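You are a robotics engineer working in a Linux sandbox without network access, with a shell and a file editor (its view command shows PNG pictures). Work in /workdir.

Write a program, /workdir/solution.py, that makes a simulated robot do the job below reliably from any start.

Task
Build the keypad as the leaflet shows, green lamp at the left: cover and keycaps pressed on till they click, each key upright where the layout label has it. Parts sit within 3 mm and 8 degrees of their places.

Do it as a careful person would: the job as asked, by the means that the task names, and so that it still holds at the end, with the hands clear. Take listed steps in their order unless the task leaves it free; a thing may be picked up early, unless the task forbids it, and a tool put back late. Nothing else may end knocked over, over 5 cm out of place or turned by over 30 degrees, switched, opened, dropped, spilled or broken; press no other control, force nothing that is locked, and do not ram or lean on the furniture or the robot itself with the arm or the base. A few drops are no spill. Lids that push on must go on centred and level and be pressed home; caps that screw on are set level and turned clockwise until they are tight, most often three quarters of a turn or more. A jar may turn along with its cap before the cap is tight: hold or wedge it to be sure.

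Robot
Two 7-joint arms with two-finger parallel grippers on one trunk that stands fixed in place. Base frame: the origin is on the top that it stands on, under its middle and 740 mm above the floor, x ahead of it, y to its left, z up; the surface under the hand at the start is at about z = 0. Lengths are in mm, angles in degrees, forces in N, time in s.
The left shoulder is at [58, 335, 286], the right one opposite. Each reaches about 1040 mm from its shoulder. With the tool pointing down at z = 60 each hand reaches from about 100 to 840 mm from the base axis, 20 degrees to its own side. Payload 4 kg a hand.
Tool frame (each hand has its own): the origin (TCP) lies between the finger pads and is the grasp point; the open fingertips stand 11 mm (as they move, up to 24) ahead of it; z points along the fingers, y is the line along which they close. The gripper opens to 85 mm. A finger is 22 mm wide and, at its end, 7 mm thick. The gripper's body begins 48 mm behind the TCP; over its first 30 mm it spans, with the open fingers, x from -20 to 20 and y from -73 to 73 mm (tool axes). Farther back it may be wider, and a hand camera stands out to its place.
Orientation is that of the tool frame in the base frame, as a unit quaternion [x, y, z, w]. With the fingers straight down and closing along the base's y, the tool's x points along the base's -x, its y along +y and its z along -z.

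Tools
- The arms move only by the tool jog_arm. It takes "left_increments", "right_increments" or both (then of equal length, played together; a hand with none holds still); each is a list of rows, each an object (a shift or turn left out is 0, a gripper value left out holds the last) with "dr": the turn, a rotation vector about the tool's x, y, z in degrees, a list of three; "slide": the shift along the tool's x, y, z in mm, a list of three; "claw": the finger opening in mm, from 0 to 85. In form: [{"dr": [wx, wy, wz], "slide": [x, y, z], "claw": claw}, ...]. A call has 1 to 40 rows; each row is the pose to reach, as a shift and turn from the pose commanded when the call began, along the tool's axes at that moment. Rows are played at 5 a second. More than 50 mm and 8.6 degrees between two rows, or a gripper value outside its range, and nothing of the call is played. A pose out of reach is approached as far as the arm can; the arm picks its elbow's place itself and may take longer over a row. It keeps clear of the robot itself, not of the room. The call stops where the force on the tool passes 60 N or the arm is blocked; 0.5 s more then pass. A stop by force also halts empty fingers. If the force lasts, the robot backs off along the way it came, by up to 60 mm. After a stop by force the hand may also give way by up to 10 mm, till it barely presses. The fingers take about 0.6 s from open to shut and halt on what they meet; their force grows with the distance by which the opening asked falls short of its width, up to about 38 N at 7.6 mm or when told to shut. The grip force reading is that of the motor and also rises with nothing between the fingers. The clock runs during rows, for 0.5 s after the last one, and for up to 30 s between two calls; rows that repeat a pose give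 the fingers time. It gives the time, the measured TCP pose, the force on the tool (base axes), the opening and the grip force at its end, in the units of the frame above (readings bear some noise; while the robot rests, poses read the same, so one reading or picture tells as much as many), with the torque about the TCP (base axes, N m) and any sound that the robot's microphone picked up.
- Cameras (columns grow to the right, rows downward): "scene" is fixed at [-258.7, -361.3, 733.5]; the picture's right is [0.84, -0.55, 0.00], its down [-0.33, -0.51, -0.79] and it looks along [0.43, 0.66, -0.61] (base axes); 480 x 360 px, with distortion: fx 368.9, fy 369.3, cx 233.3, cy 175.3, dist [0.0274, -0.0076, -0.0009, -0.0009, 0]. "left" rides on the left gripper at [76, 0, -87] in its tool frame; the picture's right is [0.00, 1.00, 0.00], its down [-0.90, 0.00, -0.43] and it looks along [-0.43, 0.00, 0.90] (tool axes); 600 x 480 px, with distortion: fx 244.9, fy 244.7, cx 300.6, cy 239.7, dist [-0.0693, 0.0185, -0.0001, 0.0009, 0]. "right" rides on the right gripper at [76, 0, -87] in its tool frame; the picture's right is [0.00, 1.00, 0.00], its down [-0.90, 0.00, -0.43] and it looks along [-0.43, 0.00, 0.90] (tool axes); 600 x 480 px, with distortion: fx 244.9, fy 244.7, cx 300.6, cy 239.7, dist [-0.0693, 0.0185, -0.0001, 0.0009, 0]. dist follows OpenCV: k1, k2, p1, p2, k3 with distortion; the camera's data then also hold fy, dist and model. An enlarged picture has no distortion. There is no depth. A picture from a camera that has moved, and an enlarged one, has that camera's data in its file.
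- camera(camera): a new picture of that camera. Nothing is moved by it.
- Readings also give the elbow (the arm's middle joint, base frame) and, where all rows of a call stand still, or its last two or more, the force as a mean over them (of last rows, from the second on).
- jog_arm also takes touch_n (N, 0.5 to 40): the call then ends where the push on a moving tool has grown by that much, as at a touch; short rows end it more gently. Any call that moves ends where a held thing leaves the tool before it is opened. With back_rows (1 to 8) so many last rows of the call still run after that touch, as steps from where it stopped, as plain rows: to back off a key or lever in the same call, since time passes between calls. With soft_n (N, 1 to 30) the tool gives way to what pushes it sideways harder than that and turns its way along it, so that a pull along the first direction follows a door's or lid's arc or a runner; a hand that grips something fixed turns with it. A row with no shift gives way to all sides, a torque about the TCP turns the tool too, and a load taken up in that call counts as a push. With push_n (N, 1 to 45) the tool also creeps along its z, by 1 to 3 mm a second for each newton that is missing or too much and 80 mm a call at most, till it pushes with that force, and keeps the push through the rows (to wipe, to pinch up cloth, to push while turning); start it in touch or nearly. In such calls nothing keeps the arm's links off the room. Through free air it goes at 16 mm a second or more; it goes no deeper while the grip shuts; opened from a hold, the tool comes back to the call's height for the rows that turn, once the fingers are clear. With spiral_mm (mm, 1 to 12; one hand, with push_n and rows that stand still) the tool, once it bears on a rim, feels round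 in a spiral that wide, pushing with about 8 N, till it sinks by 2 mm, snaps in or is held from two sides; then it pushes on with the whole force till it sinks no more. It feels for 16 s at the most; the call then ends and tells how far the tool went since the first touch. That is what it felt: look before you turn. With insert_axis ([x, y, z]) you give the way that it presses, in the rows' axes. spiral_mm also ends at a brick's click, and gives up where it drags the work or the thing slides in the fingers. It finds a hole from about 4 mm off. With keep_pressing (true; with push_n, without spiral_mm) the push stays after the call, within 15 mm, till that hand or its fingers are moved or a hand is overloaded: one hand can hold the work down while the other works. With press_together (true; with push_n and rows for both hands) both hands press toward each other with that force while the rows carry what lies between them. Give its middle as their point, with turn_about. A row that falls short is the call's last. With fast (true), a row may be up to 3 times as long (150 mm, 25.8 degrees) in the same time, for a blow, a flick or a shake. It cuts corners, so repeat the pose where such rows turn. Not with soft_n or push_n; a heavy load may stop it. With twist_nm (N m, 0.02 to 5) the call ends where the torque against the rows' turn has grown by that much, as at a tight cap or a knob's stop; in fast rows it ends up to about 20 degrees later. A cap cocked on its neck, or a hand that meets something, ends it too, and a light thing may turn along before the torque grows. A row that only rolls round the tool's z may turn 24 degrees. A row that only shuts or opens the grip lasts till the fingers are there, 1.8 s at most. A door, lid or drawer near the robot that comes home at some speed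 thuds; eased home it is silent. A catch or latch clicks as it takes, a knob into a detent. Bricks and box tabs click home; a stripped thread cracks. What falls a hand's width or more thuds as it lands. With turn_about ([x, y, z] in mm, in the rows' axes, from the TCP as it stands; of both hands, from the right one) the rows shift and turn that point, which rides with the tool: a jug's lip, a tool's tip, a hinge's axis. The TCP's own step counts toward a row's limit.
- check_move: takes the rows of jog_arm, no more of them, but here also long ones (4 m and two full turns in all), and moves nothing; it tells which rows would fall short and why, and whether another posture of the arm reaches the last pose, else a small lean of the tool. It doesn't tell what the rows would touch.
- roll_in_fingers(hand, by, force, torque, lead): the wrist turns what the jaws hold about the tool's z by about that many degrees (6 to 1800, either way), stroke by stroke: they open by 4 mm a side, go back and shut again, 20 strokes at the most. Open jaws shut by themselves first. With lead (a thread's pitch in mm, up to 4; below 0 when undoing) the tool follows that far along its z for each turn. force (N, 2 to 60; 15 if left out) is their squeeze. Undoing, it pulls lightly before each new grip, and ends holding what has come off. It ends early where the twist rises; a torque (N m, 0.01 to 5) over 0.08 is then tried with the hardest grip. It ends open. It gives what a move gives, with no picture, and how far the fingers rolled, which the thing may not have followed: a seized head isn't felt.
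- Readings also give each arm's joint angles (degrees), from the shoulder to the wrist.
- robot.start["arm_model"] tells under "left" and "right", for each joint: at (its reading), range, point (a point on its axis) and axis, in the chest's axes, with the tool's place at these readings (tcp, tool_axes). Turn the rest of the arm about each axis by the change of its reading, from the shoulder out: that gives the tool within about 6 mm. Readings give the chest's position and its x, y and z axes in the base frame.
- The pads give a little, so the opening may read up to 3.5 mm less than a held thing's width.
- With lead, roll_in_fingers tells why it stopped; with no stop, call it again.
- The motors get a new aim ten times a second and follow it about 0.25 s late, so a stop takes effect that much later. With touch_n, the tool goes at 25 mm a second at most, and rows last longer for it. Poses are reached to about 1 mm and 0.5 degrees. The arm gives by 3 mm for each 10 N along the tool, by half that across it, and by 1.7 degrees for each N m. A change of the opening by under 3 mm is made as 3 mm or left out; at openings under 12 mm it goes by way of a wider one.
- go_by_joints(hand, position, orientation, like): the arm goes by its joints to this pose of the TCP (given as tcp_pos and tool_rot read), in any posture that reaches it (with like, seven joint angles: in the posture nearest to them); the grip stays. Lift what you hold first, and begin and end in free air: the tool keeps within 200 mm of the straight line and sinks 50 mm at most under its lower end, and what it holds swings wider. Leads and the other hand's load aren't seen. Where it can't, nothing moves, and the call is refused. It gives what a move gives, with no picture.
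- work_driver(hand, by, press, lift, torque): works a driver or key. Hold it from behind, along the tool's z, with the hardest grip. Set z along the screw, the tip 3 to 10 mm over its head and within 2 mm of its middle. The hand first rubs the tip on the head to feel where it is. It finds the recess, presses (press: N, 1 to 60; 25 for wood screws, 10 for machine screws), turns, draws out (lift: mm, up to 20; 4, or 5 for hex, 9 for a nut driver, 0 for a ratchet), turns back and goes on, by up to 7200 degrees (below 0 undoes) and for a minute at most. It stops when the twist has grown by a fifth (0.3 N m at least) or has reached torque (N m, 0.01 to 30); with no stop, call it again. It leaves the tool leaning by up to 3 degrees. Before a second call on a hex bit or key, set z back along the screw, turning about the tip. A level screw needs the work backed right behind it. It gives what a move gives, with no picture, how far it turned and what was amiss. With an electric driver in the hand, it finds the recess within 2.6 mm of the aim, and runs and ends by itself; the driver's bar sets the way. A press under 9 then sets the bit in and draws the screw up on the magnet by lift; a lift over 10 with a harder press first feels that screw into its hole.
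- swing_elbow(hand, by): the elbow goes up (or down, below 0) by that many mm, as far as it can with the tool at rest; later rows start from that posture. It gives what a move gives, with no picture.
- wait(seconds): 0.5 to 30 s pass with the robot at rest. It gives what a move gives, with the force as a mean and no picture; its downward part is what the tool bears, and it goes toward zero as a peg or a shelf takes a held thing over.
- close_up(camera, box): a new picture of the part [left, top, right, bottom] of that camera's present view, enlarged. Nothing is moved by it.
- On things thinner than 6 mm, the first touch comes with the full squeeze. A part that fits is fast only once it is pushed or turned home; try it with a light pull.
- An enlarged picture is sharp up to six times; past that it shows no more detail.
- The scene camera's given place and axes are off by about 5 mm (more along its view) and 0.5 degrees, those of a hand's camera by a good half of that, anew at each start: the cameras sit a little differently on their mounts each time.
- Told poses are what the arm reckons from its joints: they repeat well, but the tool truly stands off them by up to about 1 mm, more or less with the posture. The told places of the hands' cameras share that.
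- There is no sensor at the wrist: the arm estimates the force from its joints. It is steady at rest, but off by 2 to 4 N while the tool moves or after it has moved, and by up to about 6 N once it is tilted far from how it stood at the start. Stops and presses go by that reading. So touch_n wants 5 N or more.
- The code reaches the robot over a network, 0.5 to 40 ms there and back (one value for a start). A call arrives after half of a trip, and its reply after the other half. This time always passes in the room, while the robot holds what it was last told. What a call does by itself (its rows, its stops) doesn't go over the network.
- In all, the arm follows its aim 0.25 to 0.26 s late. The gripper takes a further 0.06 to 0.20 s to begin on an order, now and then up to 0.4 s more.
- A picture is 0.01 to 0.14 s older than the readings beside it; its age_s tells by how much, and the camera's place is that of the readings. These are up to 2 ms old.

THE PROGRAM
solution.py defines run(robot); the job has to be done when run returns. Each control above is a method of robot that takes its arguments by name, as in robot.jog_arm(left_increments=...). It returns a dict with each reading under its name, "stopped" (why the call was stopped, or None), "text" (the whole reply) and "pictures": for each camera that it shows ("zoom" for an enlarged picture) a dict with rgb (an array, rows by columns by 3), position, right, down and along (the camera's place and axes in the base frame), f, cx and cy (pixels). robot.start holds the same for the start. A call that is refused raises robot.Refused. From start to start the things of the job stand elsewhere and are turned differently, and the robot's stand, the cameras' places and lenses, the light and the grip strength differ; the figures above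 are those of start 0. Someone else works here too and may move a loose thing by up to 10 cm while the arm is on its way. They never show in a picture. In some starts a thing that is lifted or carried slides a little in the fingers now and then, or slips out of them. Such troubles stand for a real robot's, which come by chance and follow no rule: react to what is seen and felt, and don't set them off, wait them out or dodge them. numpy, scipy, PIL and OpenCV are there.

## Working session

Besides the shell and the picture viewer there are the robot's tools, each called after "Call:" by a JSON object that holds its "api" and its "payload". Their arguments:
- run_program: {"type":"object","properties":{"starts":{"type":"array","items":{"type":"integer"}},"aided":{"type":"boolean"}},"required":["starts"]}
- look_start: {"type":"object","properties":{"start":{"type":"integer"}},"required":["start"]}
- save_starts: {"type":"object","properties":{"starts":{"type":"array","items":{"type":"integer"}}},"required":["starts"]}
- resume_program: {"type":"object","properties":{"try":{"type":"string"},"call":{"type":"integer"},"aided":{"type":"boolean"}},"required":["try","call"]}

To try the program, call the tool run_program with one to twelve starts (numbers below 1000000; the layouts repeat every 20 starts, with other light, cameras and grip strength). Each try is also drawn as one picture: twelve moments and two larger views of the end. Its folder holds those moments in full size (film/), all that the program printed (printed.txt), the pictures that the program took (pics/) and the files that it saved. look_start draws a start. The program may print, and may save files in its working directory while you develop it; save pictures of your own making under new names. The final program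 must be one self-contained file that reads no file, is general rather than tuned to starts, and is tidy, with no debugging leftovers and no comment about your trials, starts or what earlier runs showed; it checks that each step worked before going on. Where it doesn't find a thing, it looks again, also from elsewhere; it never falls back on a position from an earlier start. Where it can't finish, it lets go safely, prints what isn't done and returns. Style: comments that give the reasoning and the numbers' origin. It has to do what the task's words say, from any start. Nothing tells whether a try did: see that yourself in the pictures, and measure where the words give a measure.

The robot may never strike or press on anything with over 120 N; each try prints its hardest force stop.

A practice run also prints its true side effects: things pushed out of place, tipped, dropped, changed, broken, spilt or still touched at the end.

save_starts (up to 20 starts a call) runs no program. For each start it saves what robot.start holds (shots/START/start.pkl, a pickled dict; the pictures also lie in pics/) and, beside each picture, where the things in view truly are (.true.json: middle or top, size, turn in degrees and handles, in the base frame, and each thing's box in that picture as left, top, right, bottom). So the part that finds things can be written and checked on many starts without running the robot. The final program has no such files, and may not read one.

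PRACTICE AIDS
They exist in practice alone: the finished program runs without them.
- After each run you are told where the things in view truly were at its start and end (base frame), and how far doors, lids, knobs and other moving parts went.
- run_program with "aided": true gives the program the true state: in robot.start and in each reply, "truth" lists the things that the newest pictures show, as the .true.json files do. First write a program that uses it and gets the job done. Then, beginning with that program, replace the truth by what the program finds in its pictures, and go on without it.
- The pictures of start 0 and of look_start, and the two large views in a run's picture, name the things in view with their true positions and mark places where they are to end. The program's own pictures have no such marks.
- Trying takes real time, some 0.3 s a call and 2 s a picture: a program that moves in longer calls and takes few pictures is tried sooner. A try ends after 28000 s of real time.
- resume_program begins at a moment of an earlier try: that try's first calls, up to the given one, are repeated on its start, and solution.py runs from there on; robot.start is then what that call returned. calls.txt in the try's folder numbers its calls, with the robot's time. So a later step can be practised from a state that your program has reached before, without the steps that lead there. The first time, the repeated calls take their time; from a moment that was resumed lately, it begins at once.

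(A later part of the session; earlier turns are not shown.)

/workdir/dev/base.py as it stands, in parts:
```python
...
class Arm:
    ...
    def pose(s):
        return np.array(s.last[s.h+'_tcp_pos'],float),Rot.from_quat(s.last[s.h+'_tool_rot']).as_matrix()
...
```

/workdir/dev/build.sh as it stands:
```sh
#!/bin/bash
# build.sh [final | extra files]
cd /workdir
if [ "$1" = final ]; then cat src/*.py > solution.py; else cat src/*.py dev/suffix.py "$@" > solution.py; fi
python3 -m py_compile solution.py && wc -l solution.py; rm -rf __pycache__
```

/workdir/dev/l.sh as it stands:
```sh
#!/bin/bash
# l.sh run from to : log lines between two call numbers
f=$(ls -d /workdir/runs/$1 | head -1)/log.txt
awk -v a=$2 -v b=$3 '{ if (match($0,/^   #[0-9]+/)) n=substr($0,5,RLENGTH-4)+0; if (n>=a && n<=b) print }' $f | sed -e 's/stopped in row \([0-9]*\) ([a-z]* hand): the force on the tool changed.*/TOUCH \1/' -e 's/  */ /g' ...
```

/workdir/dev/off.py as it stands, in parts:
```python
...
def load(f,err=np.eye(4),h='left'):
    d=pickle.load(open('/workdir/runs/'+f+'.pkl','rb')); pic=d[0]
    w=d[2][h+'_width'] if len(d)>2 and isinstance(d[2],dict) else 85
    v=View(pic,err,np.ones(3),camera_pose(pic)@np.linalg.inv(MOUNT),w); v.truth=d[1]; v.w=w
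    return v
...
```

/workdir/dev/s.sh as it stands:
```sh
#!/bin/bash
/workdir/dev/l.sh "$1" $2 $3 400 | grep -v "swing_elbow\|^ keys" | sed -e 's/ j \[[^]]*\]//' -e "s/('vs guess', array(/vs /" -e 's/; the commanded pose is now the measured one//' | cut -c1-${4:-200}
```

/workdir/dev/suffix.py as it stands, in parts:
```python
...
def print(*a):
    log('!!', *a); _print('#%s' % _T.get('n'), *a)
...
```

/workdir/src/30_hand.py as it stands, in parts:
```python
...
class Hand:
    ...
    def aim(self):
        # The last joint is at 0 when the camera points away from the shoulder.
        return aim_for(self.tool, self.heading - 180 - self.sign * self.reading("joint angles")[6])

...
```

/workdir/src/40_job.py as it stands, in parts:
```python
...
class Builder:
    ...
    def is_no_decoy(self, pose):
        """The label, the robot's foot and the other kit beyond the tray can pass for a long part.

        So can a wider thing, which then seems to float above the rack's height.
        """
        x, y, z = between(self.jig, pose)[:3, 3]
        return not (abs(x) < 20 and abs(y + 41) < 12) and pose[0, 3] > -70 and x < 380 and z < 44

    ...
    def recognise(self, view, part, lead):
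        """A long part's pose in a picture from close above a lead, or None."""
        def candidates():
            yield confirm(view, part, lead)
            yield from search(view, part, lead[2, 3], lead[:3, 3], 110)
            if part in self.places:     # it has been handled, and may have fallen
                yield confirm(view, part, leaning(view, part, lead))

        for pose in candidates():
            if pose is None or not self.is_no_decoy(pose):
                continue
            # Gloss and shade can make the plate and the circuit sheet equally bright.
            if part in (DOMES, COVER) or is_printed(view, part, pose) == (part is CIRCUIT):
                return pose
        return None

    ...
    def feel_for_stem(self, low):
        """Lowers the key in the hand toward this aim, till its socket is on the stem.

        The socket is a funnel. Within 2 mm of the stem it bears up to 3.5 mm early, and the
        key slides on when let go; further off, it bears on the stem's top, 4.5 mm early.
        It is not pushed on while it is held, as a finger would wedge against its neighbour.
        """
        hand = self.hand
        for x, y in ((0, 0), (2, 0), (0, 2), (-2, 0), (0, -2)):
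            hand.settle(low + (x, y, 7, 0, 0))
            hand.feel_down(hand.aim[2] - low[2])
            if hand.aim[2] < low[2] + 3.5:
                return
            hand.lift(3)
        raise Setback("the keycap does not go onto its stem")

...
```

```bash
cd /workdir && for s in 51 55 67 20; do echo "== $s"; grep 'RELEASE' runs/076_start$s/log.txt | awk '{printf "%s ", $3}'; echo; grep -c 'changed by' runs/076_start$s/log.txt; done; python3 tmp/k12.py 076 >/dev/null; python3 - <<'E'
import pickle,numpy as np
R=pickle.load(open('/workdir/tmp/k12.pkl','rb'))
print(len(R))
for r in R:
    if r['touch'] and r['dz']>2.7: print(r['r'],r['n'],round(r['dz'],1),'kz',r['kz'],'off',r['off'],'pitch',r['pitch'],'nb',r['nb'])
E
```

```text
== 51
0.9 1.8 2.4 1.5 1.7 1.9 2.6 1.7 1.6 1.6 2.0 2.3 1.5 3.3 2.0 1.8 
21
== 55
2.8 2.9 2.0 2.7 2.7 1.9 1.7 1.7 3.1 1.9 1.9 3.2 2.7 2.1 1.9 1.9 
15
== 67
2.2 0.3 1.9 2.5 1.8 0.2 2.6 0.5 3.0 1.8 3.2 2.3 2.6 2.6 2.0 1.5 
10
== 20
2.3 1.8 1.6 1.5 2.5 3.1 2.4 2.3 2.0 2.3 -0.3 2.6 -0.3 2.6 3.1 -0.8 
23
84
076_start20 202 4.3 kz 44.0 off [1.5 3.5] pitch 10 nb 0
076_start20 205 4.4 kz 44.0 off [3.5 2.5] pitch 10 nb 0
076_start20 208 4.2 kz 44.0 off [1.5 5.5] pitch 10 nb 0
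076_start20 214 4.3 kz 44.0 off [-0.5  3.5] pitch 10 nb 0
076_start20 320 3.1 kz 43.0 off [-0.5 -1.5] pitch -12 nb 1
076_start20 356 3.9 kz 44.0 off [-3.5 -1.5] pitch -12 nb 1
076_start20 382 4.2 kz 44.0 off [3.5 0.5] pitch -12 nb 0
076_start20 428 4.5 kz 44.0 off [3.5 0.5] pitch -12 nb 1
076_start20 513 3.1 kz 38.0 off [-0.5 -0.5] pitch -22 nb 0
076_start51 176 4.2 kz 44.0 off [ 0.5 -2.5] pitch -12 nb 0
076_start51 179 4.2 kz 44.0 off [ 2.5 -2.5] pitch -12 nb 0
076_start51 299 3.9 kz 44.0 off [-0.5  2.5] pitch -12 nb 0
076_start51 305 4.0 kz 44.0 off [1.5 2.5] pitch -12 nb 0
076_start51 309 4.0 kz 44.0 off [-0.5  4.5] pitch -12 nb 0
076_start51 315 3.9 kz 44.0 off [-2.5  2.5] pitch -12 nb 0
076_start51 339 4.0 kz 44.0 off [-0.5  4.5] pitch -12 nb 0
076_start51 345 3.7 kz 44.0 off [-2.5  4.5] pitch -12 nb 0
076_start51 351 4.0 kz 44.0 off [-1.5  5.5] pitch -12 nb 0
076_start51 357 4.1 kz 44.0 off [1.5 3.5] pitch -12 nb 0
076_start51 459 4.3 kz 38.0 off [-0.5 -0.5] pitch -12 nb 2
076_start51 464 3.3 kz 38.0 off [-0.5 -0.5] pitch -12 nb 2
076_start55 160 2.8 kz 43.0 off [2.5 0.5] pitch -12 nb 0
076_start55 177 2.9 kz 42.0 off [-1.5 -1.5] pitch -12 nb 1
076_start55 216 4.1 kz 44.0 off [-2.5  2.5] pitch -12 nb 1
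076_start55 222 2.7 kz 42.0 off [0.5 1.5] pitch -12 nb 1
076_start55 239 2.7 kz 42.0 off [-1.5 -1.5] pitch -12 nb 1
076_start55 275 4.0 kz 44.0 off [-3.5  0.5] pitch -12 nb 1
076_start55 318 3.1 kz 43.0 off [-1.5  0.5] pitch -12 nb 0
076_start55 372 3.2 kz 43.0 off [-0.5 -2.5] pitch -12 nb 1
076_start55 388 2.7 kz 38.0 off [ 0.5 -0.5] pitch -12 nb 1
076_start67 337 3.0 kz 42.0 off [ 1.5 -1.5] pitch -22 nb 0
076_start67 376 3.2 kz 43.0 off [2.5 1.5] pitch -22 nb 1
```

```bash
cd /workdir && python3 - <<'E'
p='src/40_job.py'; s=open(p).read()
s=s.replace('''        The socket is a funnel. Within 2 mm of the stem it bears up to 3.5 mm early, and the
        key slides on when let go; further off, it bears on the stem's top, 4.5 mm early.
        It is not pushed on while it is held, as a finger would wedge against its neighbour.
''','''        The socket is a funnel. Within 2 mm of the stem it bears up to 3 mm early, and the
        key slides on when let go; further off, it bears on the stem's top, 4 mm early.
        It is not pushed on while it is held, as a finger would wedge against its neighbour.
''').replace("if hand.aim[2] < low[2] + 3.5:","if hand.aim[2] < low[2] + 3:")
open(p,'w').write(s)
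E
cat src/20_vision.py; sed -n 308,316p src/40_job.py
```

```text
# -------------------------------------------------------------------- seeing

def camera_pose(picture):
    """The camera's pose as the robot tells it (x right, y down, z along the view)."""
    pose = np.eye(4)
    axes = np.c_[picture["right"], picture["down"], picture["along"]]
    pose[:3, :3] = Rotation.from_matrix(axes).as_matrix()
    pose[:3, 3] = picture["position"]
    return pose


class Lens:
    """Maps points in a camera's frame to pixels."""

    def __init__(self, picture):
        self.focal = np.array([picture["f"], picture.get("fy", picture["f"])])
        # The given centre counts from the picture's corner, OpenCV from its first pixel.
        self.centre = np.array([picture["cx"], picture["cy"]]) - 0.5
        self.dist = picture.get("dist", np.zeros(5))
        self.size = np.array(picture["rgb"].shape[1::-1])

    def pixels(self, points):
        depth = np.maximum(points[..., 2], 1.0)
        x, y = points[..., 0] / depth, points[..., 1] / depth
        k1, k2, p1, p2, k3 = self.dist
        r2 = np.minimum(x * x + y * y, 4.0)     # far outside the picture the series fails
        gain = 1 + r2 * (k1 + r2 * (k2 + r2 * k3))
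        return self.centre + self.focal * np.stack(
            [x * gain + 2 * p1 * x * y + p2 * (r2 + 2 * x * x),
             y * gain + 2 * p2 * x * y + p1 * (r2 + 2 * y * y)], axis=-1)


class View:
    """A hand camera's picture, with its pose and what blocks its sight."""

    def __init__(self, picture, mount_error, gain, tool, opening):
        self.rgb = picture["rgb"].astype(np.float32) * np.float32(gain)
        self.lens = Lens(picture)
        self.told = camera_pose(picture)
        self.pose = self.told @ mount_error
        self.tool = tool
        # Boxes round the palm and, on each side, the finger and its linkage.
        inner, tip = opening / 2, tip_ahead(opening)
        self.blinds = [(tool, (-24, -50, -100), (22, 50, -57))]
        for side in (1, -1):
            self.blinds += [
                (tool, (-12, side * (inner - 0.5), tip - 42), (12, side * (inner + 13), tip + 1)),
                (tool, (-21, side * (inner + 1), -100), (21, side * 80, tip - 36))]

    def pixels(self, points):
        return self.lens.pixels(moved(np.linalg.inv(self.pose), points))

    def shows(self, points, border=1.0):
        uv = self.pixels(points)
        shown = ((uv >= border) & (uv <= self.lens.size - 1 - border)).all(axis=-1)
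        for pose, corner, opposite in self.blinds:
            inverse = np.linalg.inv(pose)
            eye = moved(inverse, self.pose[:3, 3])
            ray = moved(inverse, points) - eye + 1e-9
            first, second = (corner - eye) / ray, (opposite - eye) / ray
            enters = np.minimum(first, second).max(axis=-1)
            leaves = np.maximum(first, second).min(axis=-1)
            shown &= (enters > np.minimum(leaves, 1.0)) | (leaves < 0)
        return shown

    def sample(self, uv):
        uv = np.atleast_2d(uv).astype(np.float32)
        table = uv.reshape(len(uv), -1, 2)
        colours = cv2.remap(self.rgb, table, None, cv2.INTER_LINEAR,
                            borderMode=cv2.BORDER_REPLICATE)
        return colours.reshape(uv.shape[:-1] + (3,))

    def colours(self, points):
        return self.sample(self.pixels(points))


def likeness(rgb, colour):
    """1 for this colour, falling to 0 for others.

    Shadows and gloss change the brightness by a third or so but hardly the
    ratios between the channels, so these count three times as much.
    """
    ratio = np.log((rgb + 4.0) / (np.asarray(colour) + 4.0))
    red, blue = ratio[..., 0] - ratio[..., 1], ratio[..., 2] - ratio[..., 1]
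    return np.exp(-0.5 * ((red ** 2 + blue ** 2) / 0.13 ** 2 + (ratio.mean(axis=-1) / 0.4) ** 2))


def contrast(difference):
    """The size of a difference in colour. Hue counts most: plate and wood are equally bright."""
    grey = difference.mean(axis=-1, keepdims=True)
    return np.linalg.norm(grey + 2.5 * (difference - grey), axis=-1)


def summit(before, peak, after):
    """Where the parabola through three values at -1, 0 and 1 is highest."""
    return np.clip(0.5 * (before - after) / np.minimum(before - 2 * peak + after, -1e-6), -1, 1)


def find_edges(view, pose, outline, depth, rim, reach):
    """Looks for the real edge up to `reach` mm to either side of each point of an outline.

    Gives the points that are in sight, and for each the edge's pixel, the
    outward direction there, the pixels per mm, and whether there is an edge.
    """
    outline = outline[view.shows(moved(pose, outline[:, :3]), border=5)]
    if len(outline) < 8:
        return outline[:0], np.zeros((0, 2)), np.zeros((0, 2)), np.zeros(0), np.zeros(0, bool)
    points = moved(pose, outline[:, :3])
    uv = view.pixels(points)
    along = unit(view.pixels(moved(pose, outline[:, :3] + outline[:, 3:])) - uv)
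    out = np.c_[-along[:, 1], along[:, 0]]
    scale = view.lens.focal[0] / ((points - view.pose[:3, 3]) @ view.pose[:3, 2])
    span = np.clip(reach * scale, 1.5, 40.0)[:, None]
    foot = view.pixels(moved(pose, outline[:, :3] - (0, 0, depth)))
    flank = np.maximum(((foot - uv) * out).sum(axis=1), rim * scale)[:, None, None]

    # Colours across the outline in steps of half a pixel, averaged a little along it.
    steps = np.arange(-2 * np.ceil(span.max()) - 8, 2 * np.ceil(span.max()) + 9) / 2
    line = uv[:, None] + steps[:, None] * out[:, None]
    profile = np.mean([view.sample(line + k * along[:, None]) for k in (-1.5, 0, 1.5)], axis=0)
    slope = contrast(gaussian_filter1d(profile, 1.5, axis=1, order=1))

    # An edge counts if it has the face's colour 2.5 px inside and another one outside.
    # The hand's shadow darkens stretches of the face by up to a half.
    within = view.sample(uv - (span + 3) * out) + 1
    face = np.median(within, axis=0)
    light = median_filter(within.sum(axis=1), 11, mode="nearest") / face.sum()
    face = face * np.clip(light, 0.5, 1.3)[:, None, None]
    size = np.linalg.norm(face, axis=2) + 30
    inside, outside = np.roll(profile, 5, axis=1), np.roll(profile, -5, axis=1)
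    like_face = np.exp(-(contrast(inside - face) / (0.27 * size)) ** 2)
    # The foot of the part's flank (`depth` high) is an edge too, and so is a `rim`
    # of what lies under it; but these have a change of shade just further in.
    shade = np.linalg.norm(view.sample(line - (flank + 2.5) * out[:, None])
                           - view.sample(line - 2.5 * out[:, None]), axis=2)
    like_face *= np.exp(-(shade / (0.12 * size)) ** 2)
    usable = ((slope >= np.roll(slope, 1, axis=1)) & (slope > np.roll(slope, -1, axis=1))
              & (np.abs(steps) <= span) & (like_face > 0.2)
              & (np.linalg.norm(inside - outside, axis=2) > 0.07 * size))
    merit = usable * np.sqrt(slope) * like_face * np.exp(-0.5 * (steps / span) ** 2)
    rows, best = np.arange(len(uv)), np.clip(merit.argmax(axis=1), 1, len(steps) - 2)
    vertex = summit(*(slope[rows, best + k] for k in (-1, 0, 1)))
    edges = uv + (steps[best] + vertex / 2)[:, None] * out
    return outline, edges, out, scale, usable[rows, best]


def fit(views, outlines, placing, spread, reach):
    """Finds the numbers x for which placing(x, view) lays the outlines on the pictures' edges.

    `outlines` holds each outline with its depth and rim for find_edges().
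    `spread` tells how far from 0 each number is expected, `reach` how far off
    the edges may be at first. The reach shrinks from round to round, and points
    that miss by much count less and less. Gives x, the points in sight, and
    which of them lie on an edge in the end.
    """
    spread = np.asarray(spread, float)
    x = np.zeros(len(spread))
    reaches = [r for r in reach * 0.6 ** np.arange(8) if r > 1.0] + [0.9, 0.7]
    for reach in reaches:
        found = [(view, *find_edges(view, placing(x, view), *outline, reach))
                 for view in views for outline in outlines]

        def misses(x):
            return np.concatenate([
                ((view.pixels(moved(placing(x, view), points[:, :3])) - edges) * out).sum(axis=1)
                / scale for view, points, edges, out, scale, _ in found])

        is_edge = np.concatenate([entry[-1] for entry in found])
        miss = misses(x)
        slopes = np.stack([(misses(x + 1e-3 * step) - miss) / 1e-3
                           for step in np.diag(spread)], axis=1)
        for softness in (reach / 2, reach / 3, reach / 4):
            # Neighbouring points err alike, so each is trusted to 1 mm only, not to 0.1.
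            weight = is_edge / (1 + (miss / softness) ** 2)
            step = np.linalg.solve(slopes.T * weight @ slopes + np.eye(len(x)),
                                   -(slopes.T * weight) @ miss - x / np.maximum(spread, 1e-9))
            x, miss = x + step * spread, miss + slopes @ step
    scales = np.concatenate([entry[4] for entry in found])
    on_edge = is_edge & (np.abs(miss) < np.maximum(0.5, 0.8 / scales))
    return x, np.vstack([entry[1] for entry in found]), on_edge


def face_colour(view, part, pose):
    """The colour that a part shows just inside its outline."""
    points = moved(pose, part.outline[:, :3] * (0.96, 0.88, 1))
    shown = view.shows(points)
    return np.median(view.colours(points)[shown], axis=0) if shown.any() else np.zeros(3)


def measure(view, part, guess, spread, reach, width=1.0):
    """A part's pose near a guess, or None if the picture does not bear it out.

    `spread` is the guess's error in frame()'s six numbers. A `width` under 1
    is for a sheet that is squeezed to about that share of its width.
    """
    def placing(x, _):
        return guess @ frame(*x[:6]) @ np.diag([1, width + x[6], 1, 1])

    outline, rim = part.outline, 0.0
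    if part in SHEETS:      # the plate stands out from them by 3.2 mm
        outline = np.vstack([outline] + [hole(x, y, part.top, HOLE_RADIUS) for x, y, _ in HOLES])
        rim = 3.2 * width
    x, points, on_edge = fit([view], [(outline, part.top, rim)], placing,
                             [*spread, 0.1 * (width < 1)], reach)
    # Both sides and an end have to be there. What is seen flatter than 1 in 3 is too
    # crowded to tell.
    sight = unit(view.pose[:3, 3] - moved(placing(x, view), points[:, :3]))
    telling = (sight[:, 2] > 0.33) & (abs(points[:, :2]) > np.subtract(part.half, 0.01)).any(axis=1)
    sides = [on_edge[telling & (points[:, 3 + axis] * sign > 0.99)].sum()
             for axis in (0, 1) for sign in (1, -1)]
    if min(sides[:2]) < 8 or max(sides[2:]) < 4 or on_edge[telling].mean() < 0.5:
        return None
    return guess @ frame(*x[:6])


def mark_contrast(view, part, pose):
    """Up to 1 if the part's marks are where this pose has them, below 0 if at the other end."""
    patch = grid((-1.5, 0, 1.5), (-1.5, 0, 1.5), part.top).reshape(-1, 3)
    marks = np.vstack([patch + (x, y, 0) for x, y, _ in part.marks])
    weights = np.repeat([weight for _, _, weight in part.marks], len(patch))
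    points = np.array([moved(pose, marks), moved(pose @ frame(yaw=180), marks)])
    here, there = likeness(view.colours(points), face_colour(view, part, pose))
    shown = view.shows(points).all(axis=0)
    return (weights * (here - there))[shown].mean() if shown.any() else 0.0


def strokes(view, points):
    """How much fine print there is at each point of a grid with steps of 0.7 mm.

    Lines under 3.5 mm wide count, dark or bright; the edges of things and shadows don't.
    """
    grey = cv2.GaussianBlur(np.log(view.colours(points).mean(axis=-1) + 20), (0, 0), 0.6)
    return grey_closing(grey, 5) - grey_opening(grey, 5)


def is_printed(view, part, pose):
    """From close by, a plain face's grain gives up to 0.025, the circuit's tracks 0.1 or more."""
    points = moved(pose, grid(np.arange(-95, 95, 0.7), np.arange(-19, 19, 0.7), part.top))
    return np.percentile(strokes(view, points), 90) > 0.05


def refine(view, part, pose):
    """A part's pose near a rough guess, or None if nothing of its size and colour is there."""
    roll = 10 if part in SHEETS else 2      # a sheet that hangs on both pins leans by up to 14
    for _ in range(2):      # from far off, the first fit may stop at a neighbouring edge
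        pose = measure(view, part, pose, (10, 10, 6, 5, 2, roll), 8)
        if pose is None or likeness(face_colour(view, part, pose), part.colour) < 0.15:
            return None
    return pose


def confirm(view, part, pose):
    """The same for a guess that may be the wrong way round."""
    pose = refine(view, part, pose)
    way_round = 0 if pose is None else mark_contrast(view, part, pose)
    if abs(way_round) < 0.25:
        return None
    return pose if way_round > 0 else pose @ frame(yaw=180)


def search(view, part, level, middle, radius, check=confirm):
    """Poses in which the picture shows a part lying at about this height, the likeliest first.

    The picture is redrawn as seen from above, and a box of the part's size is
    slid and turned over it: it has to be full of the part's colour, with little
    of that colour round it. The best boxes go through `check`.
    """
    step = 3.0
    ticks = np.arange(-radius - 150, radius + 151, step)
    points = grid(middle[0] + ticks, middle[1] + ticks, level + part.top)
    rgb = view.colours(points)
    like = likeness(rgb, part.colour) + (likeness(rgb, PAPER) if part is JIG else 0)
    like = (like * view.shows(points)).astype(np.float32)
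    inner = 2 * np.round(np.divide(part.half, step) - 0.5).astype(int) + 1
    outer = inner + 8
    best, best_yaw = np.zeros_like(like), np.zeros_like(like)
    for yaw in range(0, 180, 3):
        turn = cv2.getRotationMatrix2D(((len(ticks) - 1) / 2,) * 2, yaw, 1.0)
        upright = cv2.warpAffine(like, turn, like.shape)
        within, around = (cv2.boxFilter(upright, -1, tuple(size), normalize=False)
                          for size in (inner, outer))
        score = within / inner.prod() - (around - within) / (outer.prod() - inner.prod())
        score = cv2.warpAffine(score, cv2.invertAffineTransform(turn), like.shape)
        best_yaw[score > best] = yaw
        best = np.maximum(best, score)
    peaks = ((best == maximum_filter(best, 15)) & (best > 0.15)
             & (np.hypot(*np.meshgrid(ticks, ticks)) <= radius))
    for index in sorted(zip(*np.nonzero(peaks)), key=lambda index: -best[index])[:4]:
        pose = check(view, part, frame(*points[index][:2], level, best_yaw[index]))
        if pose is not None:
            yield pose


def leaning(view, part, guess):
    """For a part that leans on something: the pose near a guess that best covers its colour."""
    x, y = part.half
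    rings = np.array([rectangle(-x - gap, x + gap, -y - gap, y + gap, part.top)[:, :3]
                      for gap in (-10, -2, 2, 6)])

    def misfit(shift):
        like = likeness(view.colours(moved(guess @ frame(*shift), rings)), part.colour)
        return like.mean(axis=1) @ (-1, -1, 1, 0.5)

    # With one end on the table and its middle over the rack's edge, a sheet slopes by 15 degrees.
    limits = np.array([60, 30, 30, 15, 22, 15])
    best = differential_evolution(misfit, np.c_[-limits, limits], maxiter=80, seed=0, polish=False)
    return guess @ frame(*best.x)


JIG_OUTLINES = [(JIG.outline, JIG.top, 0.0), (LABEL, 0.0, 0.0)]


def cell_shift(view, jig, other_view, other_jig, cell):
    """How far from a label's cell one view shows the print that the other has there, or None."""
    step, reach = 0.5, 24       # 12 mm to each side: just short of the next cell's half
    ticks = np.arange(-2 * reach, 2 * reach + 1) * step
    wide = cell + grid(ticks, ticks)
    narrow = wide[reach:-reach, reach:-reach]
    scores = cv2.matchTemplate(view.colours(moved(jig, wide)),
                               other_view.colours(moved(other_jig, narrow)), cv2.TM_CCOEFF_NORMED)
    shift = narrow[np.unravel_index(scores.argmax(), scores.shape)] - cell
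    return shift if scores.max() > 0.7 and view.shows(moved(jig, narrow + shift)).all() else None


def calibrate(views, sighting):
    """The error of a camera's told mount and the jig's pose, from views of it from several sides.

    The mount's error turns with the hand while the jig stays, which tells the
    two apart. The first view shows the whole jig at the pose `sighting`. The
    label's print, which has no look-alikes, ties the other views to that one
    closely enough for the edges to be told apart.
    """
    x, y, _, yaw, _, _ = numbers(sighting)
    jig = frame(x, y, 0, yaw)
    # The mount's six spreads are from the robot's description. The jig stands on
    # the table, which leaves its x, y and yaw.
    spread = np.array([4, 4, 8, 0.5, 0.5, 0.5, 10, 10, 3])
    ties = [(views[0], corner, views[0].pixels(moved(sighting, corner)))
            for corner in JIG.box()[1::2]]

    def result(x):
        return frame(*x[:6]), jig @ frame(x[6], x[7], 0, x[8])

    def placing(x, view):
        mount_error, pose = result(x)
        return view.pose @ between(view.told @ mount_error, pose)

    def misses(x):
        poses = {view: placing(x, view) for view in views}
        return np.concatenate([x / spread] + [view.pixels(moved(poses[view], point)) - pixel
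                                              for view, point, pixel in ties])

    rough = least_squares(misses, 0 * spread).x
    for view in views[1:]:
        for cell in CELLS:
            shift = cell_shift(view, placing(rough, view), views[0], sighting, cell)
            if shift is not None:
                ties.append((view, cell, view.pixels(moved(placing(rough, view), cell + shift))))
        rough = least_squares(misses, rough, loss="soft_l1").x
    x, _, on_edge = fit(views, JIG_OUTLINES, lambda x, view: placing(rough + x, view), spread, 1.6)
    if len({view for view, _, _ in ties}) < 3 or on_edge.mean() < 0.6:
        raise Setback("the pictures of the jig do not agree")
    return result(rough + x)


def sight_jig(view, jig):
    """The jig's pose as this view has it, which differs a little with the arm's posture."""
    x, _, _ = fit([view], JIG_OUTLINES, lambda x, _: jig @ frame(*x), (1.2, 1.2, 0.5, 0.2), 2.6)
    return jig @ frame(*x)


class Legends:
    """The keys' legends as the label shows them, to find and tell the keys by.

    A key bears its cell's glyph at 0.68 of the size, 0.9 mm above its middle,
    with a bar under it. The bar tells 6 from 9, and a key from other print.
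    """
    STEP = 0.4
    TICKS = np.arange(-18, 19) * STEP
    TURNS = np.arange(0, 360, 6)

    def __init__(self, view, jig):
        spots = grid(self.TICKS, self.TICKS)
        self.disc = np.linalg.norm(spots, axis=-1) <= 7.25   # on the top at any turn
        x, y, _ = spots[self.disc].T
        self.shading = np.linalg.qr(np.c_[x ** 0, x, y].astype(np.float32))[0]
        self.colours, self.patterns = [], []
        turned = np.array([moved(frame(yaw=-turn), spots[self.disc]) for turn in self.TURNS])
        x, y = turned[..., 0], turned[..., 1]
        # The bar is 6.3 x 0.9 mm, 5.23 mm below the middle; its edges blur over 0.6 mm.
        bar = np.prod(np.clip([3.45 - abs(x), 0.75 - abs(y + 5.23)], 0, 0.6) / 0.6, axis=0)
        for middle in CELLS:
            cell = jig @ frame(*middle)
            on_label = np.clip((turned - (-0.1, 0.9, 0)) / 0.68, -9.5, 9.5)
            if not view.shows(moved(cell, on_label[0])).all():
                raise Setback("the label is partly hidden")
            rgb = view.colours(moved(cell, on_label))
            self.colours.append(np.median(rgb[0], axis=0))
            grey = rgb.mean(axis=-1) - self.colours[-1].mean()
            self.patterns.append(grey / max(np.percentile(grey, [2, 98]), key=abs) + bar)
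        self.patterns = unit(self.flatten(np.array(self.patterns))).astype(np.float32)
        self.bar = bar

    def flatten(self, samples):
        """The samples without their mean and the gentle shading that gloss lays over them."""
        return samples - samples @ self.shading @ self.shading.T

    @staticmethod
    def tint(colour):
        """The colour's hue, near 0 for white; gloss adds only white, so it stays."""
        hue = colour - colour.mean()
        return hue / (np.linalg.norm(hue) + 25)

    def match(self, view, plane, radius, swing=180):
        """Reads a key that stands within `radius` and `swing` degrees of this pose, in its plane.

        Gives for each slot how well the print agrees with its legend (up to 1),
        the doubt that colour and bar cast on that, and the pose if it is that key.
        """
        count, side = int(radius / self.STEP), len(self.TICKS)
        ticks = np.arange(-count - side // 2, count + side // 2 + 1) * self.STEP
        rgb = view.colours(moved(plane, grid(ticks, ticks, KEY.top)))
        windows = np.lib.stride_tricks.sliding_window_view(rgb, self.disc.shape, axis=(0, 1))
        windows = self.flatten(windows[..., self.disc])
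        # Gloss can make a key brighter than its matt print, or just as bright. So the
        # legend may show in any mix of the channels that stands out from the grain.
        mixing = windows @ windows.swapaxes(-1, -2)
        grain = 0.01 * np.trace(mixing, axis1=-2, axis2=-1) + 4 * self.disc.sum()
        windows = np.linalg.inv(np.linalg.cholesky(
            mixing + grain[..., None, None] * np.eye(3)).astype(np.float32)) @ windows
        turns = np.flatnonzero(abs(wrap(self.TURNS)) <= swing)
        turns = turns[np.argsort(wrap(self.TURNS[turns]))]
        scores, doubts, poses = [], [], []
        for patterns, colour in zip(self.patterns, self.colours):
            mixes = np.tensordot(patterns[turns], windows, axes=(1, 3))
            table = np.linalg.norm(mixes, axis=-1)
            turn, v, u = index = np.unravel_index(table.argmax(), table.shape)
            fine = np.array(index, float)
            for axis in range(3):
                line = table[index[:axis] + (slice(None),) + index[axis + 1:]]
                fine[axis] += summit(*line.take(index[axis] + np.arange(-1, 2), mode="wrap"))
            face = np.median(rgb[v:v + side, u:u + side][self.disc], axis=0)
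            bar = self.bar[turns[turn]]
            barred = unit(mixes[index]) @ windows[v, u] @ bar > 0.25 * (patterns[turns[turn]] @ bar)
            scores.append(table[index])
            off_colour = np.linalg.norm(self.tint(face) - self.tint(colour))
            doubts.append(0.25 * (off_colour + (not barred)))
            poses.append(plane @ frame((fine[2] - count) * self.STEP, (fine[1] - count) * self.STEP,
                                       0, self.TURNS[turns[0]] + fine[0] * self.TURNS[1]))
        return np.array(scores), np.array(doubts), poses

    def scan(self, view, floor):
        """match() for every spot of fine print over this grid of points, 0.7 mm apart."""
        tops = floor + (0, 0, KEY.top)
        busy = cv2.GaussianBlur(strokes(view, tops), (0, 0), 6.0)
        spots = (busy == maximum_filter(busy, 17)) & (busy > 0.02)
        shown = view.shows(tops[spots], border=10)
        busiest = np.argsort(-busy[spots][shown])[:70]
        return [self.match(view, frame(*spot), 8.0) for spot in floor[spots][shown][busiest]]


        for _ in range(TRIES):
            try:
                if step():
                    return
            except Setback as setback:
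                print(f"{what}: {setback}; trying again")
                self.recover()
        raise Stuck(f"{what} did not work in {TRIES} tries")
```

```bash
cd /workdir && dev/s.sh 076_start55 30 56 210; echo; dev/s.sh 075_start51 98 108 210
```

```text
 #30 t=51.0 l 9 [ 318.9 288.2 147.5 -179.78 -27.91] F [-1.6, 2.0, 0.1] w 85.1 0.1 
 #32 close_up [45, 0, 553, 406]
 calibrate [ 1.94 -0.69 -9.57 -0.29 0.02 -0.17] [324.58 287.17 0. -90.14 0. 0. ]
 #33 t=55.1 l 6 [ 233.6 287.8 90.4 -179.81 -28.24] F [-0.9, 0.2, 1.0] w 85.1 0.1 
 #34 close_up [79, 0, 514, 347]
== laying the back plate
 measure back plate 8 [ 83.86 541.76 -1.07 19.06 -0.72 -1.32] vs [-7.06, 1.78, -1.07, 1.06, -0.72, -1.32])) [([89.0, 547.0, 7.0], 20.0, 0, [0.0, 15.0])]
 measure back plate 8 [ 83.59 541.87 -1.32 19.07 -0.7 -1.33] vs [-0.22, 0.2 , -0.25, 0.02, 0.02, -0.01])) [([89.0, 547.0, 7.0], 20.0, 0, [0.0, 15.0])]
 #35 t=58.4 l 9 [ 215.7 539.6 105.1 -205.76 -8.9 ] F [-0.2, 0.4, 0.1] w 85.1 0.1 
 #36 t=60.7 l 8 [ 65.5 574. 119.5 -240.3 -2.96] F [2.3, 1.1, -0.5] w 85.1 0.1 
 #37 close_up [105, 6, 487, 312]
 measure back plate 8 [ 82. 544.14 0.34 19.55 -0.63 -0.68] vs [-0.74, 2.62, 1.73, 0.48, 0.06, 0.66])) [([89.0, 547.0, 7.0], 20.0, 0, [0.0, 15.0])]
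 measure back plate 8 [ 82.01 544.16 0.32 19.56 -0.61 -0.56] vs [ 0.02, 0.01, -0.02, 0. , 0.01, 0.12])) [([89.0, 547.0, 7.0], 20.0, 0, [0.0, 15.0])]
 sight_jig [-0. 0. 0. 0.]
 #38 t=64.2 l 14 [ 124.1 559.7 48.7 -160.51 -19.26] F [-1.8, -0.4, 0.6] w 63.1 0.0 
 #39 close_up [111, 64, 483, 362]
 measure back plate 5 None [([145.0, 565.0, 7.0], 20.0, 0, [0.0, 15.0])]
!! laying the back plate: the back plate is no longer where it was; trying again
 #40 t=65.6 l 4 [ 124.6 560.1 90.4 -160.51 -19.15] F [-0.1, 0.3, 0.1] w 63.1 0.1 
 #41 t=69.4 l 14 [ 84.6 534.6 125.1 -74.74 -16.07] F [2.1, 0.2, -0.3] w 85.1 0.1 
 #42 close_up [98, 0, 505, 325]
 measure back plate 8 [139.21 562.21 0.09 19.83 -0.02 0.03] vs [ 1.72, -1.67, -0.23, -1.17, -0.02, 0.03])) [([145.0, 565.0, 7.0], 20.0, 0, [0.0, 15.0])]
 measure back plate 8 [139.22 562.22 0.1 19.82 -0.01 0.03] vs [ 0.01, 0.01, 0.01, -0.01, 0.01, 0.01])) [([145.0, 565.0, 7.0], 20.0, 0, [0.0, 15.0])]
 measure back plate 8 [136.9 553.82 -12.66 20.24 -0.86 -9.07] vs [ 3.53, 0.13, 0.9 , -1.07, 3.42, -0.05])) [([145.0, 565.0, 7.0], 20.0, 0, [0.0, 15.0])]
 measure back plate 8 [137.45 554.08 -12.55 19.9 -0.16 -8.97] vs [ 0.61, 0.03, 0.1 , -0.23, 0.74, 0.09])) [([145.0, 565.0, 7.0], 20.0, 0, [0.0, 15.0])]
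 sight_jig [-0.08 -0.38 -0.08 0.02]
 #43 t=72.6 l 8 [ 135.4 555. 106.3 -121.48 -13.54] F [0.2, 0.0, -0.4] w 63.1 0.1 
 #44 t=74.7 l 8 [ 176.9 572. 34.8 -159.98 -12.32] F [-0.5, 0.1, 0.0] w 63.1 0.0 
 #45 close_up [107, 69, 509, 391]
 measure back plate 5 None [([145.0, 565.0, 7.0], 20.0, 0, [0.0, 15.0])]
!! laying the back plate: the back plate is no longer where it was; trying again
 #46 t=76.4 l 5 [ 177.6 572.2 90.2 -160.09 -12.21] F [-0.3, 0.3, 0.0] w 63.1 0.0 
 #47 t=79.7 l 14 [ 105.4 608.4 95.6 -240.12 10.27] F [-0.3, -0.1, 1.1] w 85.1 0.1 
 #49 close_up [115, 13, 491, 315]
 measure back plate 8 [138.68 561.84 2. 19.76 -0.65 -7.78] vs [ 3.84, 4.53, 15.44, -0.21, -0.46, 1.19])) [([145.0, 565.0, 7.0], 20.0, 0, [0.0, 15.0])]
 measure back plate 8 [138.8 561.92 1.98 19.76 -0.67 -7.31] vs [ 0.14, 0.03, -0.02, -0. , -0.02, 0.47])) [([145.0, 565.0, 7.0], 20.0, 0, [0.0, 15.0])]
 sight_jig [-0. 0. 0. 0.]
 #50 t=84.3 l 14 [ 153.2 570.8 49.9 -160.31 -19.46] F [-0.5, 1.2, 0.8] w 63.1 0.1 
 #52 close_up [82, 0, 544, 369]
 measure back plate 5 [139.33 562.09 0.21 19.82 -0.26 -7.37] vs [ 0.54, 0.21, -1.77, 0.11, 0.4 , -0.06])) [([145.0, 565.0, 7.0], 20.0, 0, [0.0, 15.0])]
 #53 t=88.4 l 11 [ 154.6 570.7 24.6 -160.44 -19.45] F [-0.2, 0.6, -0.4] w 63.1 0.0 
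 #54 t=89.5 l 2 [ 154.4 570.5 24.8 -160.41 -20.04] F [-1.0, 1.2, 0.9] w 56.1 40.8 
 #55 t=91.1 l 5 [ 154.4 570.5 36.7 -160.33 -19.78] F [-1.6, 1.5, -1.2] w 56.1 40.5 
 #56 t=93.6 l 10 [ 240.2 420.7 89.7 -214.96 -19.81] F [-0.4, 0.7, -0.6] w 56.1 40.7 

 #98 close_up [103, 0, 500, 317]
 measure cover 8 [441.15 340.68 -0.34 84.07 -0.26 0.12] vs [-0.14, 0.05, -0.39, 0.05, -0.27, 0.15])) [([442.0, 340.0, 8.0], -96.0, 0, [0.0, 16.0])]
 measure cover 8 [441.14 340.62 -0.34 84.07 -0.31 0.17] vs [-0.05, 0.01, 0. , 0. , -0.05, 0.06])) [([442.0, 340.0, 8.0], -96.0, 0, [0.0, 16.0])]
 sight_jig [-0. 0.02 -0. 0.02]
 #99 t=153.5 l 14 [ 435.8 295.3 48.7 -276.24 -20.23] F [-1.2, -0.5, -0.1] w 63.2 0.0 
 #100 close_up [96, 21, 528, 366]
 measure cover 5 [441.18 340.65 -0.55 -95.98 0.12 -0.08] vs [-0.03, 0.03, -0.21, -0.04, -0.19, 0.09])) [([442.0, 340.0, 8.0], -96.0, 0, [0.0, 16.0])]
 #101 t=156.0 l 10 [ 436.7 295.2 24.5 -276.23 -19.99] F [-0.2, -1.1, -0.6] w 63.2 0.0 
 #102 t=157.3 l 2 [ 436.7 295.2 24.6 -276.23 -19.99] F [-0.9, -1.3, 0.8] w 55.9 37.1 
 #103 t=158.8 l 5 [ 436.2 295.2 36.1 -276.21 -19.91] F [-1.0, -1.4, -0.9] w 55.9 36.7 
 #104 t=160.7 l 7 [ 325.7 291.8 65.4 -269.8 -20.12] F [-1.4, -0.3, 0.0] w 55.9 36.4 
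 #105 close_up [0, 0, 600, 480]
 measure cover 6 None [([326.0, 337.0, 46.0], -90.0, 4, [30.0, 62.0])]
!! laying and pressing the cover: the cover is not seen in the fingers; trying again
 #106 t=162.7 l 7 [ 436.6 295.6 36.7 -276.25 -19.99] F [0.1, -1.1, -0.9] w 55.9 37.0 
 #107 t=167.0 l 19 [ 437.1 295.2 25.5 -276.3 -20.08] F [-2.0, -0.6, 1.2] w 55.9 36.5 
 #108 t=168.1 l 2 [ 437. 295.4 25.1 -276.16 -19.73] F [-2.3, -0.4, -0.1] w 64.4 0.1 
```

```bash
cd /workdir && cat tmp/i1.py; cat dev/off.py; python3 tmp/i1.py 076_start55 42 45 49 52
```

```text
import sys,re; sys.path.insert(0,'/workdir/dev')
from off import *
r=sys.argv[1]
st,cs=calls(r); cal=cal_of(r)
sheet([np.clip(view_of(cs,int(n)).rgb,0,255).astype(np.uint8) for n in sys.argv[2:]],3 if len(sys.argv)>6 else 2)
"""offline helpers"""
import sys,pickle,time,numpy as np,cv2,glob,types
np.set_printoptions(suppress=True,precision=2,linewidth=220)
S=types.ModuleType('S'); sys.modules['S']=S
exec(compile(''.join(open(f).read() for f in sorted(glob.glob('/workdir/src/*.py'))),'/workdir/tmp/all.py','exec'),S.__dict__)
open('/workdir/tmp/all.py','w').write(''.join(open(f).read() for f in sorted(glob.glob('/workdir/src/*.py'))))
from S import *
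def tool_of(r,h):
    T=np.eye(4); T[:3,:3]=Rotation.from_quat(r[h+'_tool_rot']).as_matrix(); T[:3,3]=r[h+'_tcp_pos']; return T
MOUNT=np.eye(4); MOUNT[:3,:3]=np.c_[[0,1.,0],[-.9026,0,-.4305],[-.4305,0,.9026]]; MOUNT[:3,3]=[76,0,-87]
def load(f,err=np.eye(4),h='left'):
    d=pickle.load(open('/workdir/runs/'+f+'.pkl','rb')); pic=d[0]
    w=d[2][h+'_width'] if len(d)>2 and isinstance(d[2],dict) else 85
    v=View(pic,err,np.ones(3),camera_pose(pic)@np.linalg.inv(MOUNT),w); v.truth=d[1]; v.w=w
    return v
def draw(v,items,k=1):
    im=cv2.resize(np.clip(v.rgb,0,255).astype(np.uint8),None,fx=k,fy=k,interpolation=cv2.INTER_CUBIC)
    for pose,pts in items:
        if pose is None: continue
        P=moved(pose,pts[:,:3]); sh=v.shows(P)
        for p,s in zip(v.pixels(P),sh):
            if np.abs(p).max()<5000: cv2.circle(im,(int((p[0]+.5)*k),int((p[1]+.5)*k)),1,(255,0,255) if s else (255,255,0),-1)
    return im
def sheet(ims,cols,out='/workdir/tmp/v.png'):
    h=max(i.shape[0] for i in ims); w=max(i.shape[1] for i in ims)
    W=np.zeros((h*((len(ims)+cols-1)//cols),w*cols,3),np.uint8)
    for n,i in enumerate(ims): W[n//cols*h:n//cols*h+i.shape[0],n%cols*w:n%cols*w+i.shape[1]]=i
    cv2.imwrite(out,W[:,:,::-1])

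def calls(run):
    run=sorted(glob.glob('/workdir/runs/%s*'%run))[0]
    st,cs=pickle.load(open(run+'/calls.pkl','rb'))
    return st,cs
def cal_of(run):
    run=sorted(glob.glob('/workdir/runs/%s*'%run))[0]
    import re
    out=[]
    for l in open(run+'/log.txt'):
        if l.startswith('  calibrate'):
            a=[[float(x) for x in g.split()] for g in re.findall(r'\[([^\]]*)\]',l)]
            out.append((frame(*a[0]),frame(*a[1])@np.linalg.inv(NEST)))
    return out
def view_of(cs,n,err=np.eye(4),gain=np.ones(3)):
    name,kw,r=cs[n-1]; h=kw['camera']
    pic=dict(list(r['pictures'].values())[0]); pic['rgb']=cv2.imdecode(pic['rgb'],1)
    m=n-1
    while 'left_tcp_pos' not in cs[m][2]: m-=1
    v=View(pic,err,gain,tool_of(cs[m][2],h),cs[m][2][h+'_width']); v.truth=r.get('truth'); return v
def pic_view(run,name,err=np.eye(4),w=70.4):
    import json
    run=sorted(glob.glob('/workdir/runs/%s*'%run))[0]
    pic=json.load(open(run+'/pics/'+name+'.json')); pic['rgb']=cv2.imread(run+'/pics/'+name+'.png')[:,:,::-1]
    return View(pic,err,np.ones(3),camera_pose(pic)@np.linalg.inv(MOUNT),w)
def why(view,part,guess,spread,reach,width=1.0):
    placing=lambda x,_: guess@frame(*x[:6])@np.diag([1,width+x[6],1,1])
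    outline,rim=part.outline,0.
    if part in SHEETS:
        outline=np.vstack([outline]+[hole(x,y,part.top,HOLE_RADIUS) for x,y,_ in HOLES]); rim=3.2*width
    x,points,on=fit([view],[(outline,part.top,rim)],placing,[*spread,0.1*(width<1)],reach)
    sides=[on[points[:,3+a]*s>.99] for a in (0,1) for s in (1,-1)]
    p=placing(x,view)
    print(x,[(len(s),int(s.sum())) for s in sides],face_colour(view,part,p),'like %.2f'%likeness(face_colour(view,part,p),part.colour),'marks %.2f'%mark_contrast(view,part,p))
    im=np.clip(view.rgb,0,255).astype(np.uint8).copy()
    for q,o in zip(view.pixels(moved(p,points[:,:3])),on): cv2.circle(im,(int(q[0]+.5),int(q[1]+.5)),1,(0,255,0) if o else (255,0,0),-1)
    return im
```

View /workdir/tmp/v.png

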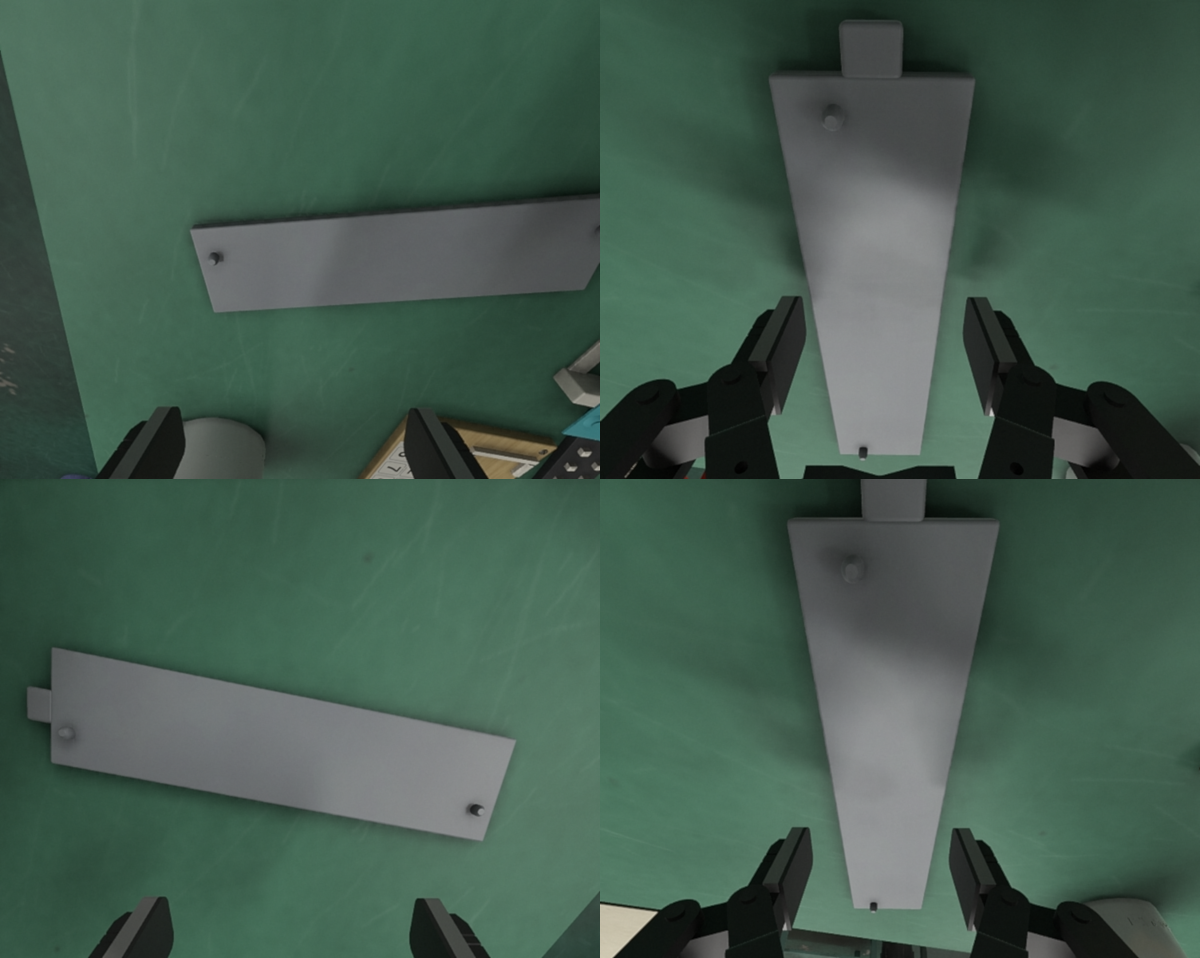

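```bash
cd /workdir && python3 - <<'E'
p='src/40_job.py'; s=open(p).read()
old='''            if pose is None or not self.is_no_decoy(pose):
                continue
'''
new='''            # A fit to only a piece of the part seems to lie under the table.
            if pose is None or pose[2, 3] < -6 or not self.is_no_decoy(pose):
                continue
'''
assert old in s
s=s.replace(old,new)
open(p,'w').write(s)
E
dev/build.sh final; awk 'length>100' solution.py | wc -l; grep -n -i "trial\|start [0-9]\|debug\|truth\|layout [0-9]\|run showed\|open(" solution.py; python3 - <<'E'
import ast,sys
src=open('/workdir/solution.py').read(); t=ast.parse(src)
names=[n.id for n in ast.walk(t) if isinstance(n,ast.Name) and isinstance(n.ctx,ast.Load)]+[n.attr for n in ast.walk(t) if isinstance(n,ast.Attribute) and isinstance(n.ctx,ast.Load)]
defs=[n.name for n in ast.walk(t) if isinstance(n,(ast.FunctionDef,ast.ClassDef))]
defs+=[x.id for n in t.body if isinstance(n,ast.Assign) for tg in n.targets for x in ast.walk(tg) if isinstance(x,ast.Name)]
defs+=[a.asname or a.name for n in t.body if isinstance(n,(ast.Import,ast.ImportFrom)) for a in n.names]
defs+=[n.attr for n in ast.walk(t) if isinstance(n,ast.Attribute) and isinstance(n.ctx,ast.Store)]
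print('unused:',sorted({d for d in defs if d not in names}))
E
cp solution.py tmp/final_a.py
```

```text
1664 solution.py
0
unused: ['__init__', 'run']
```

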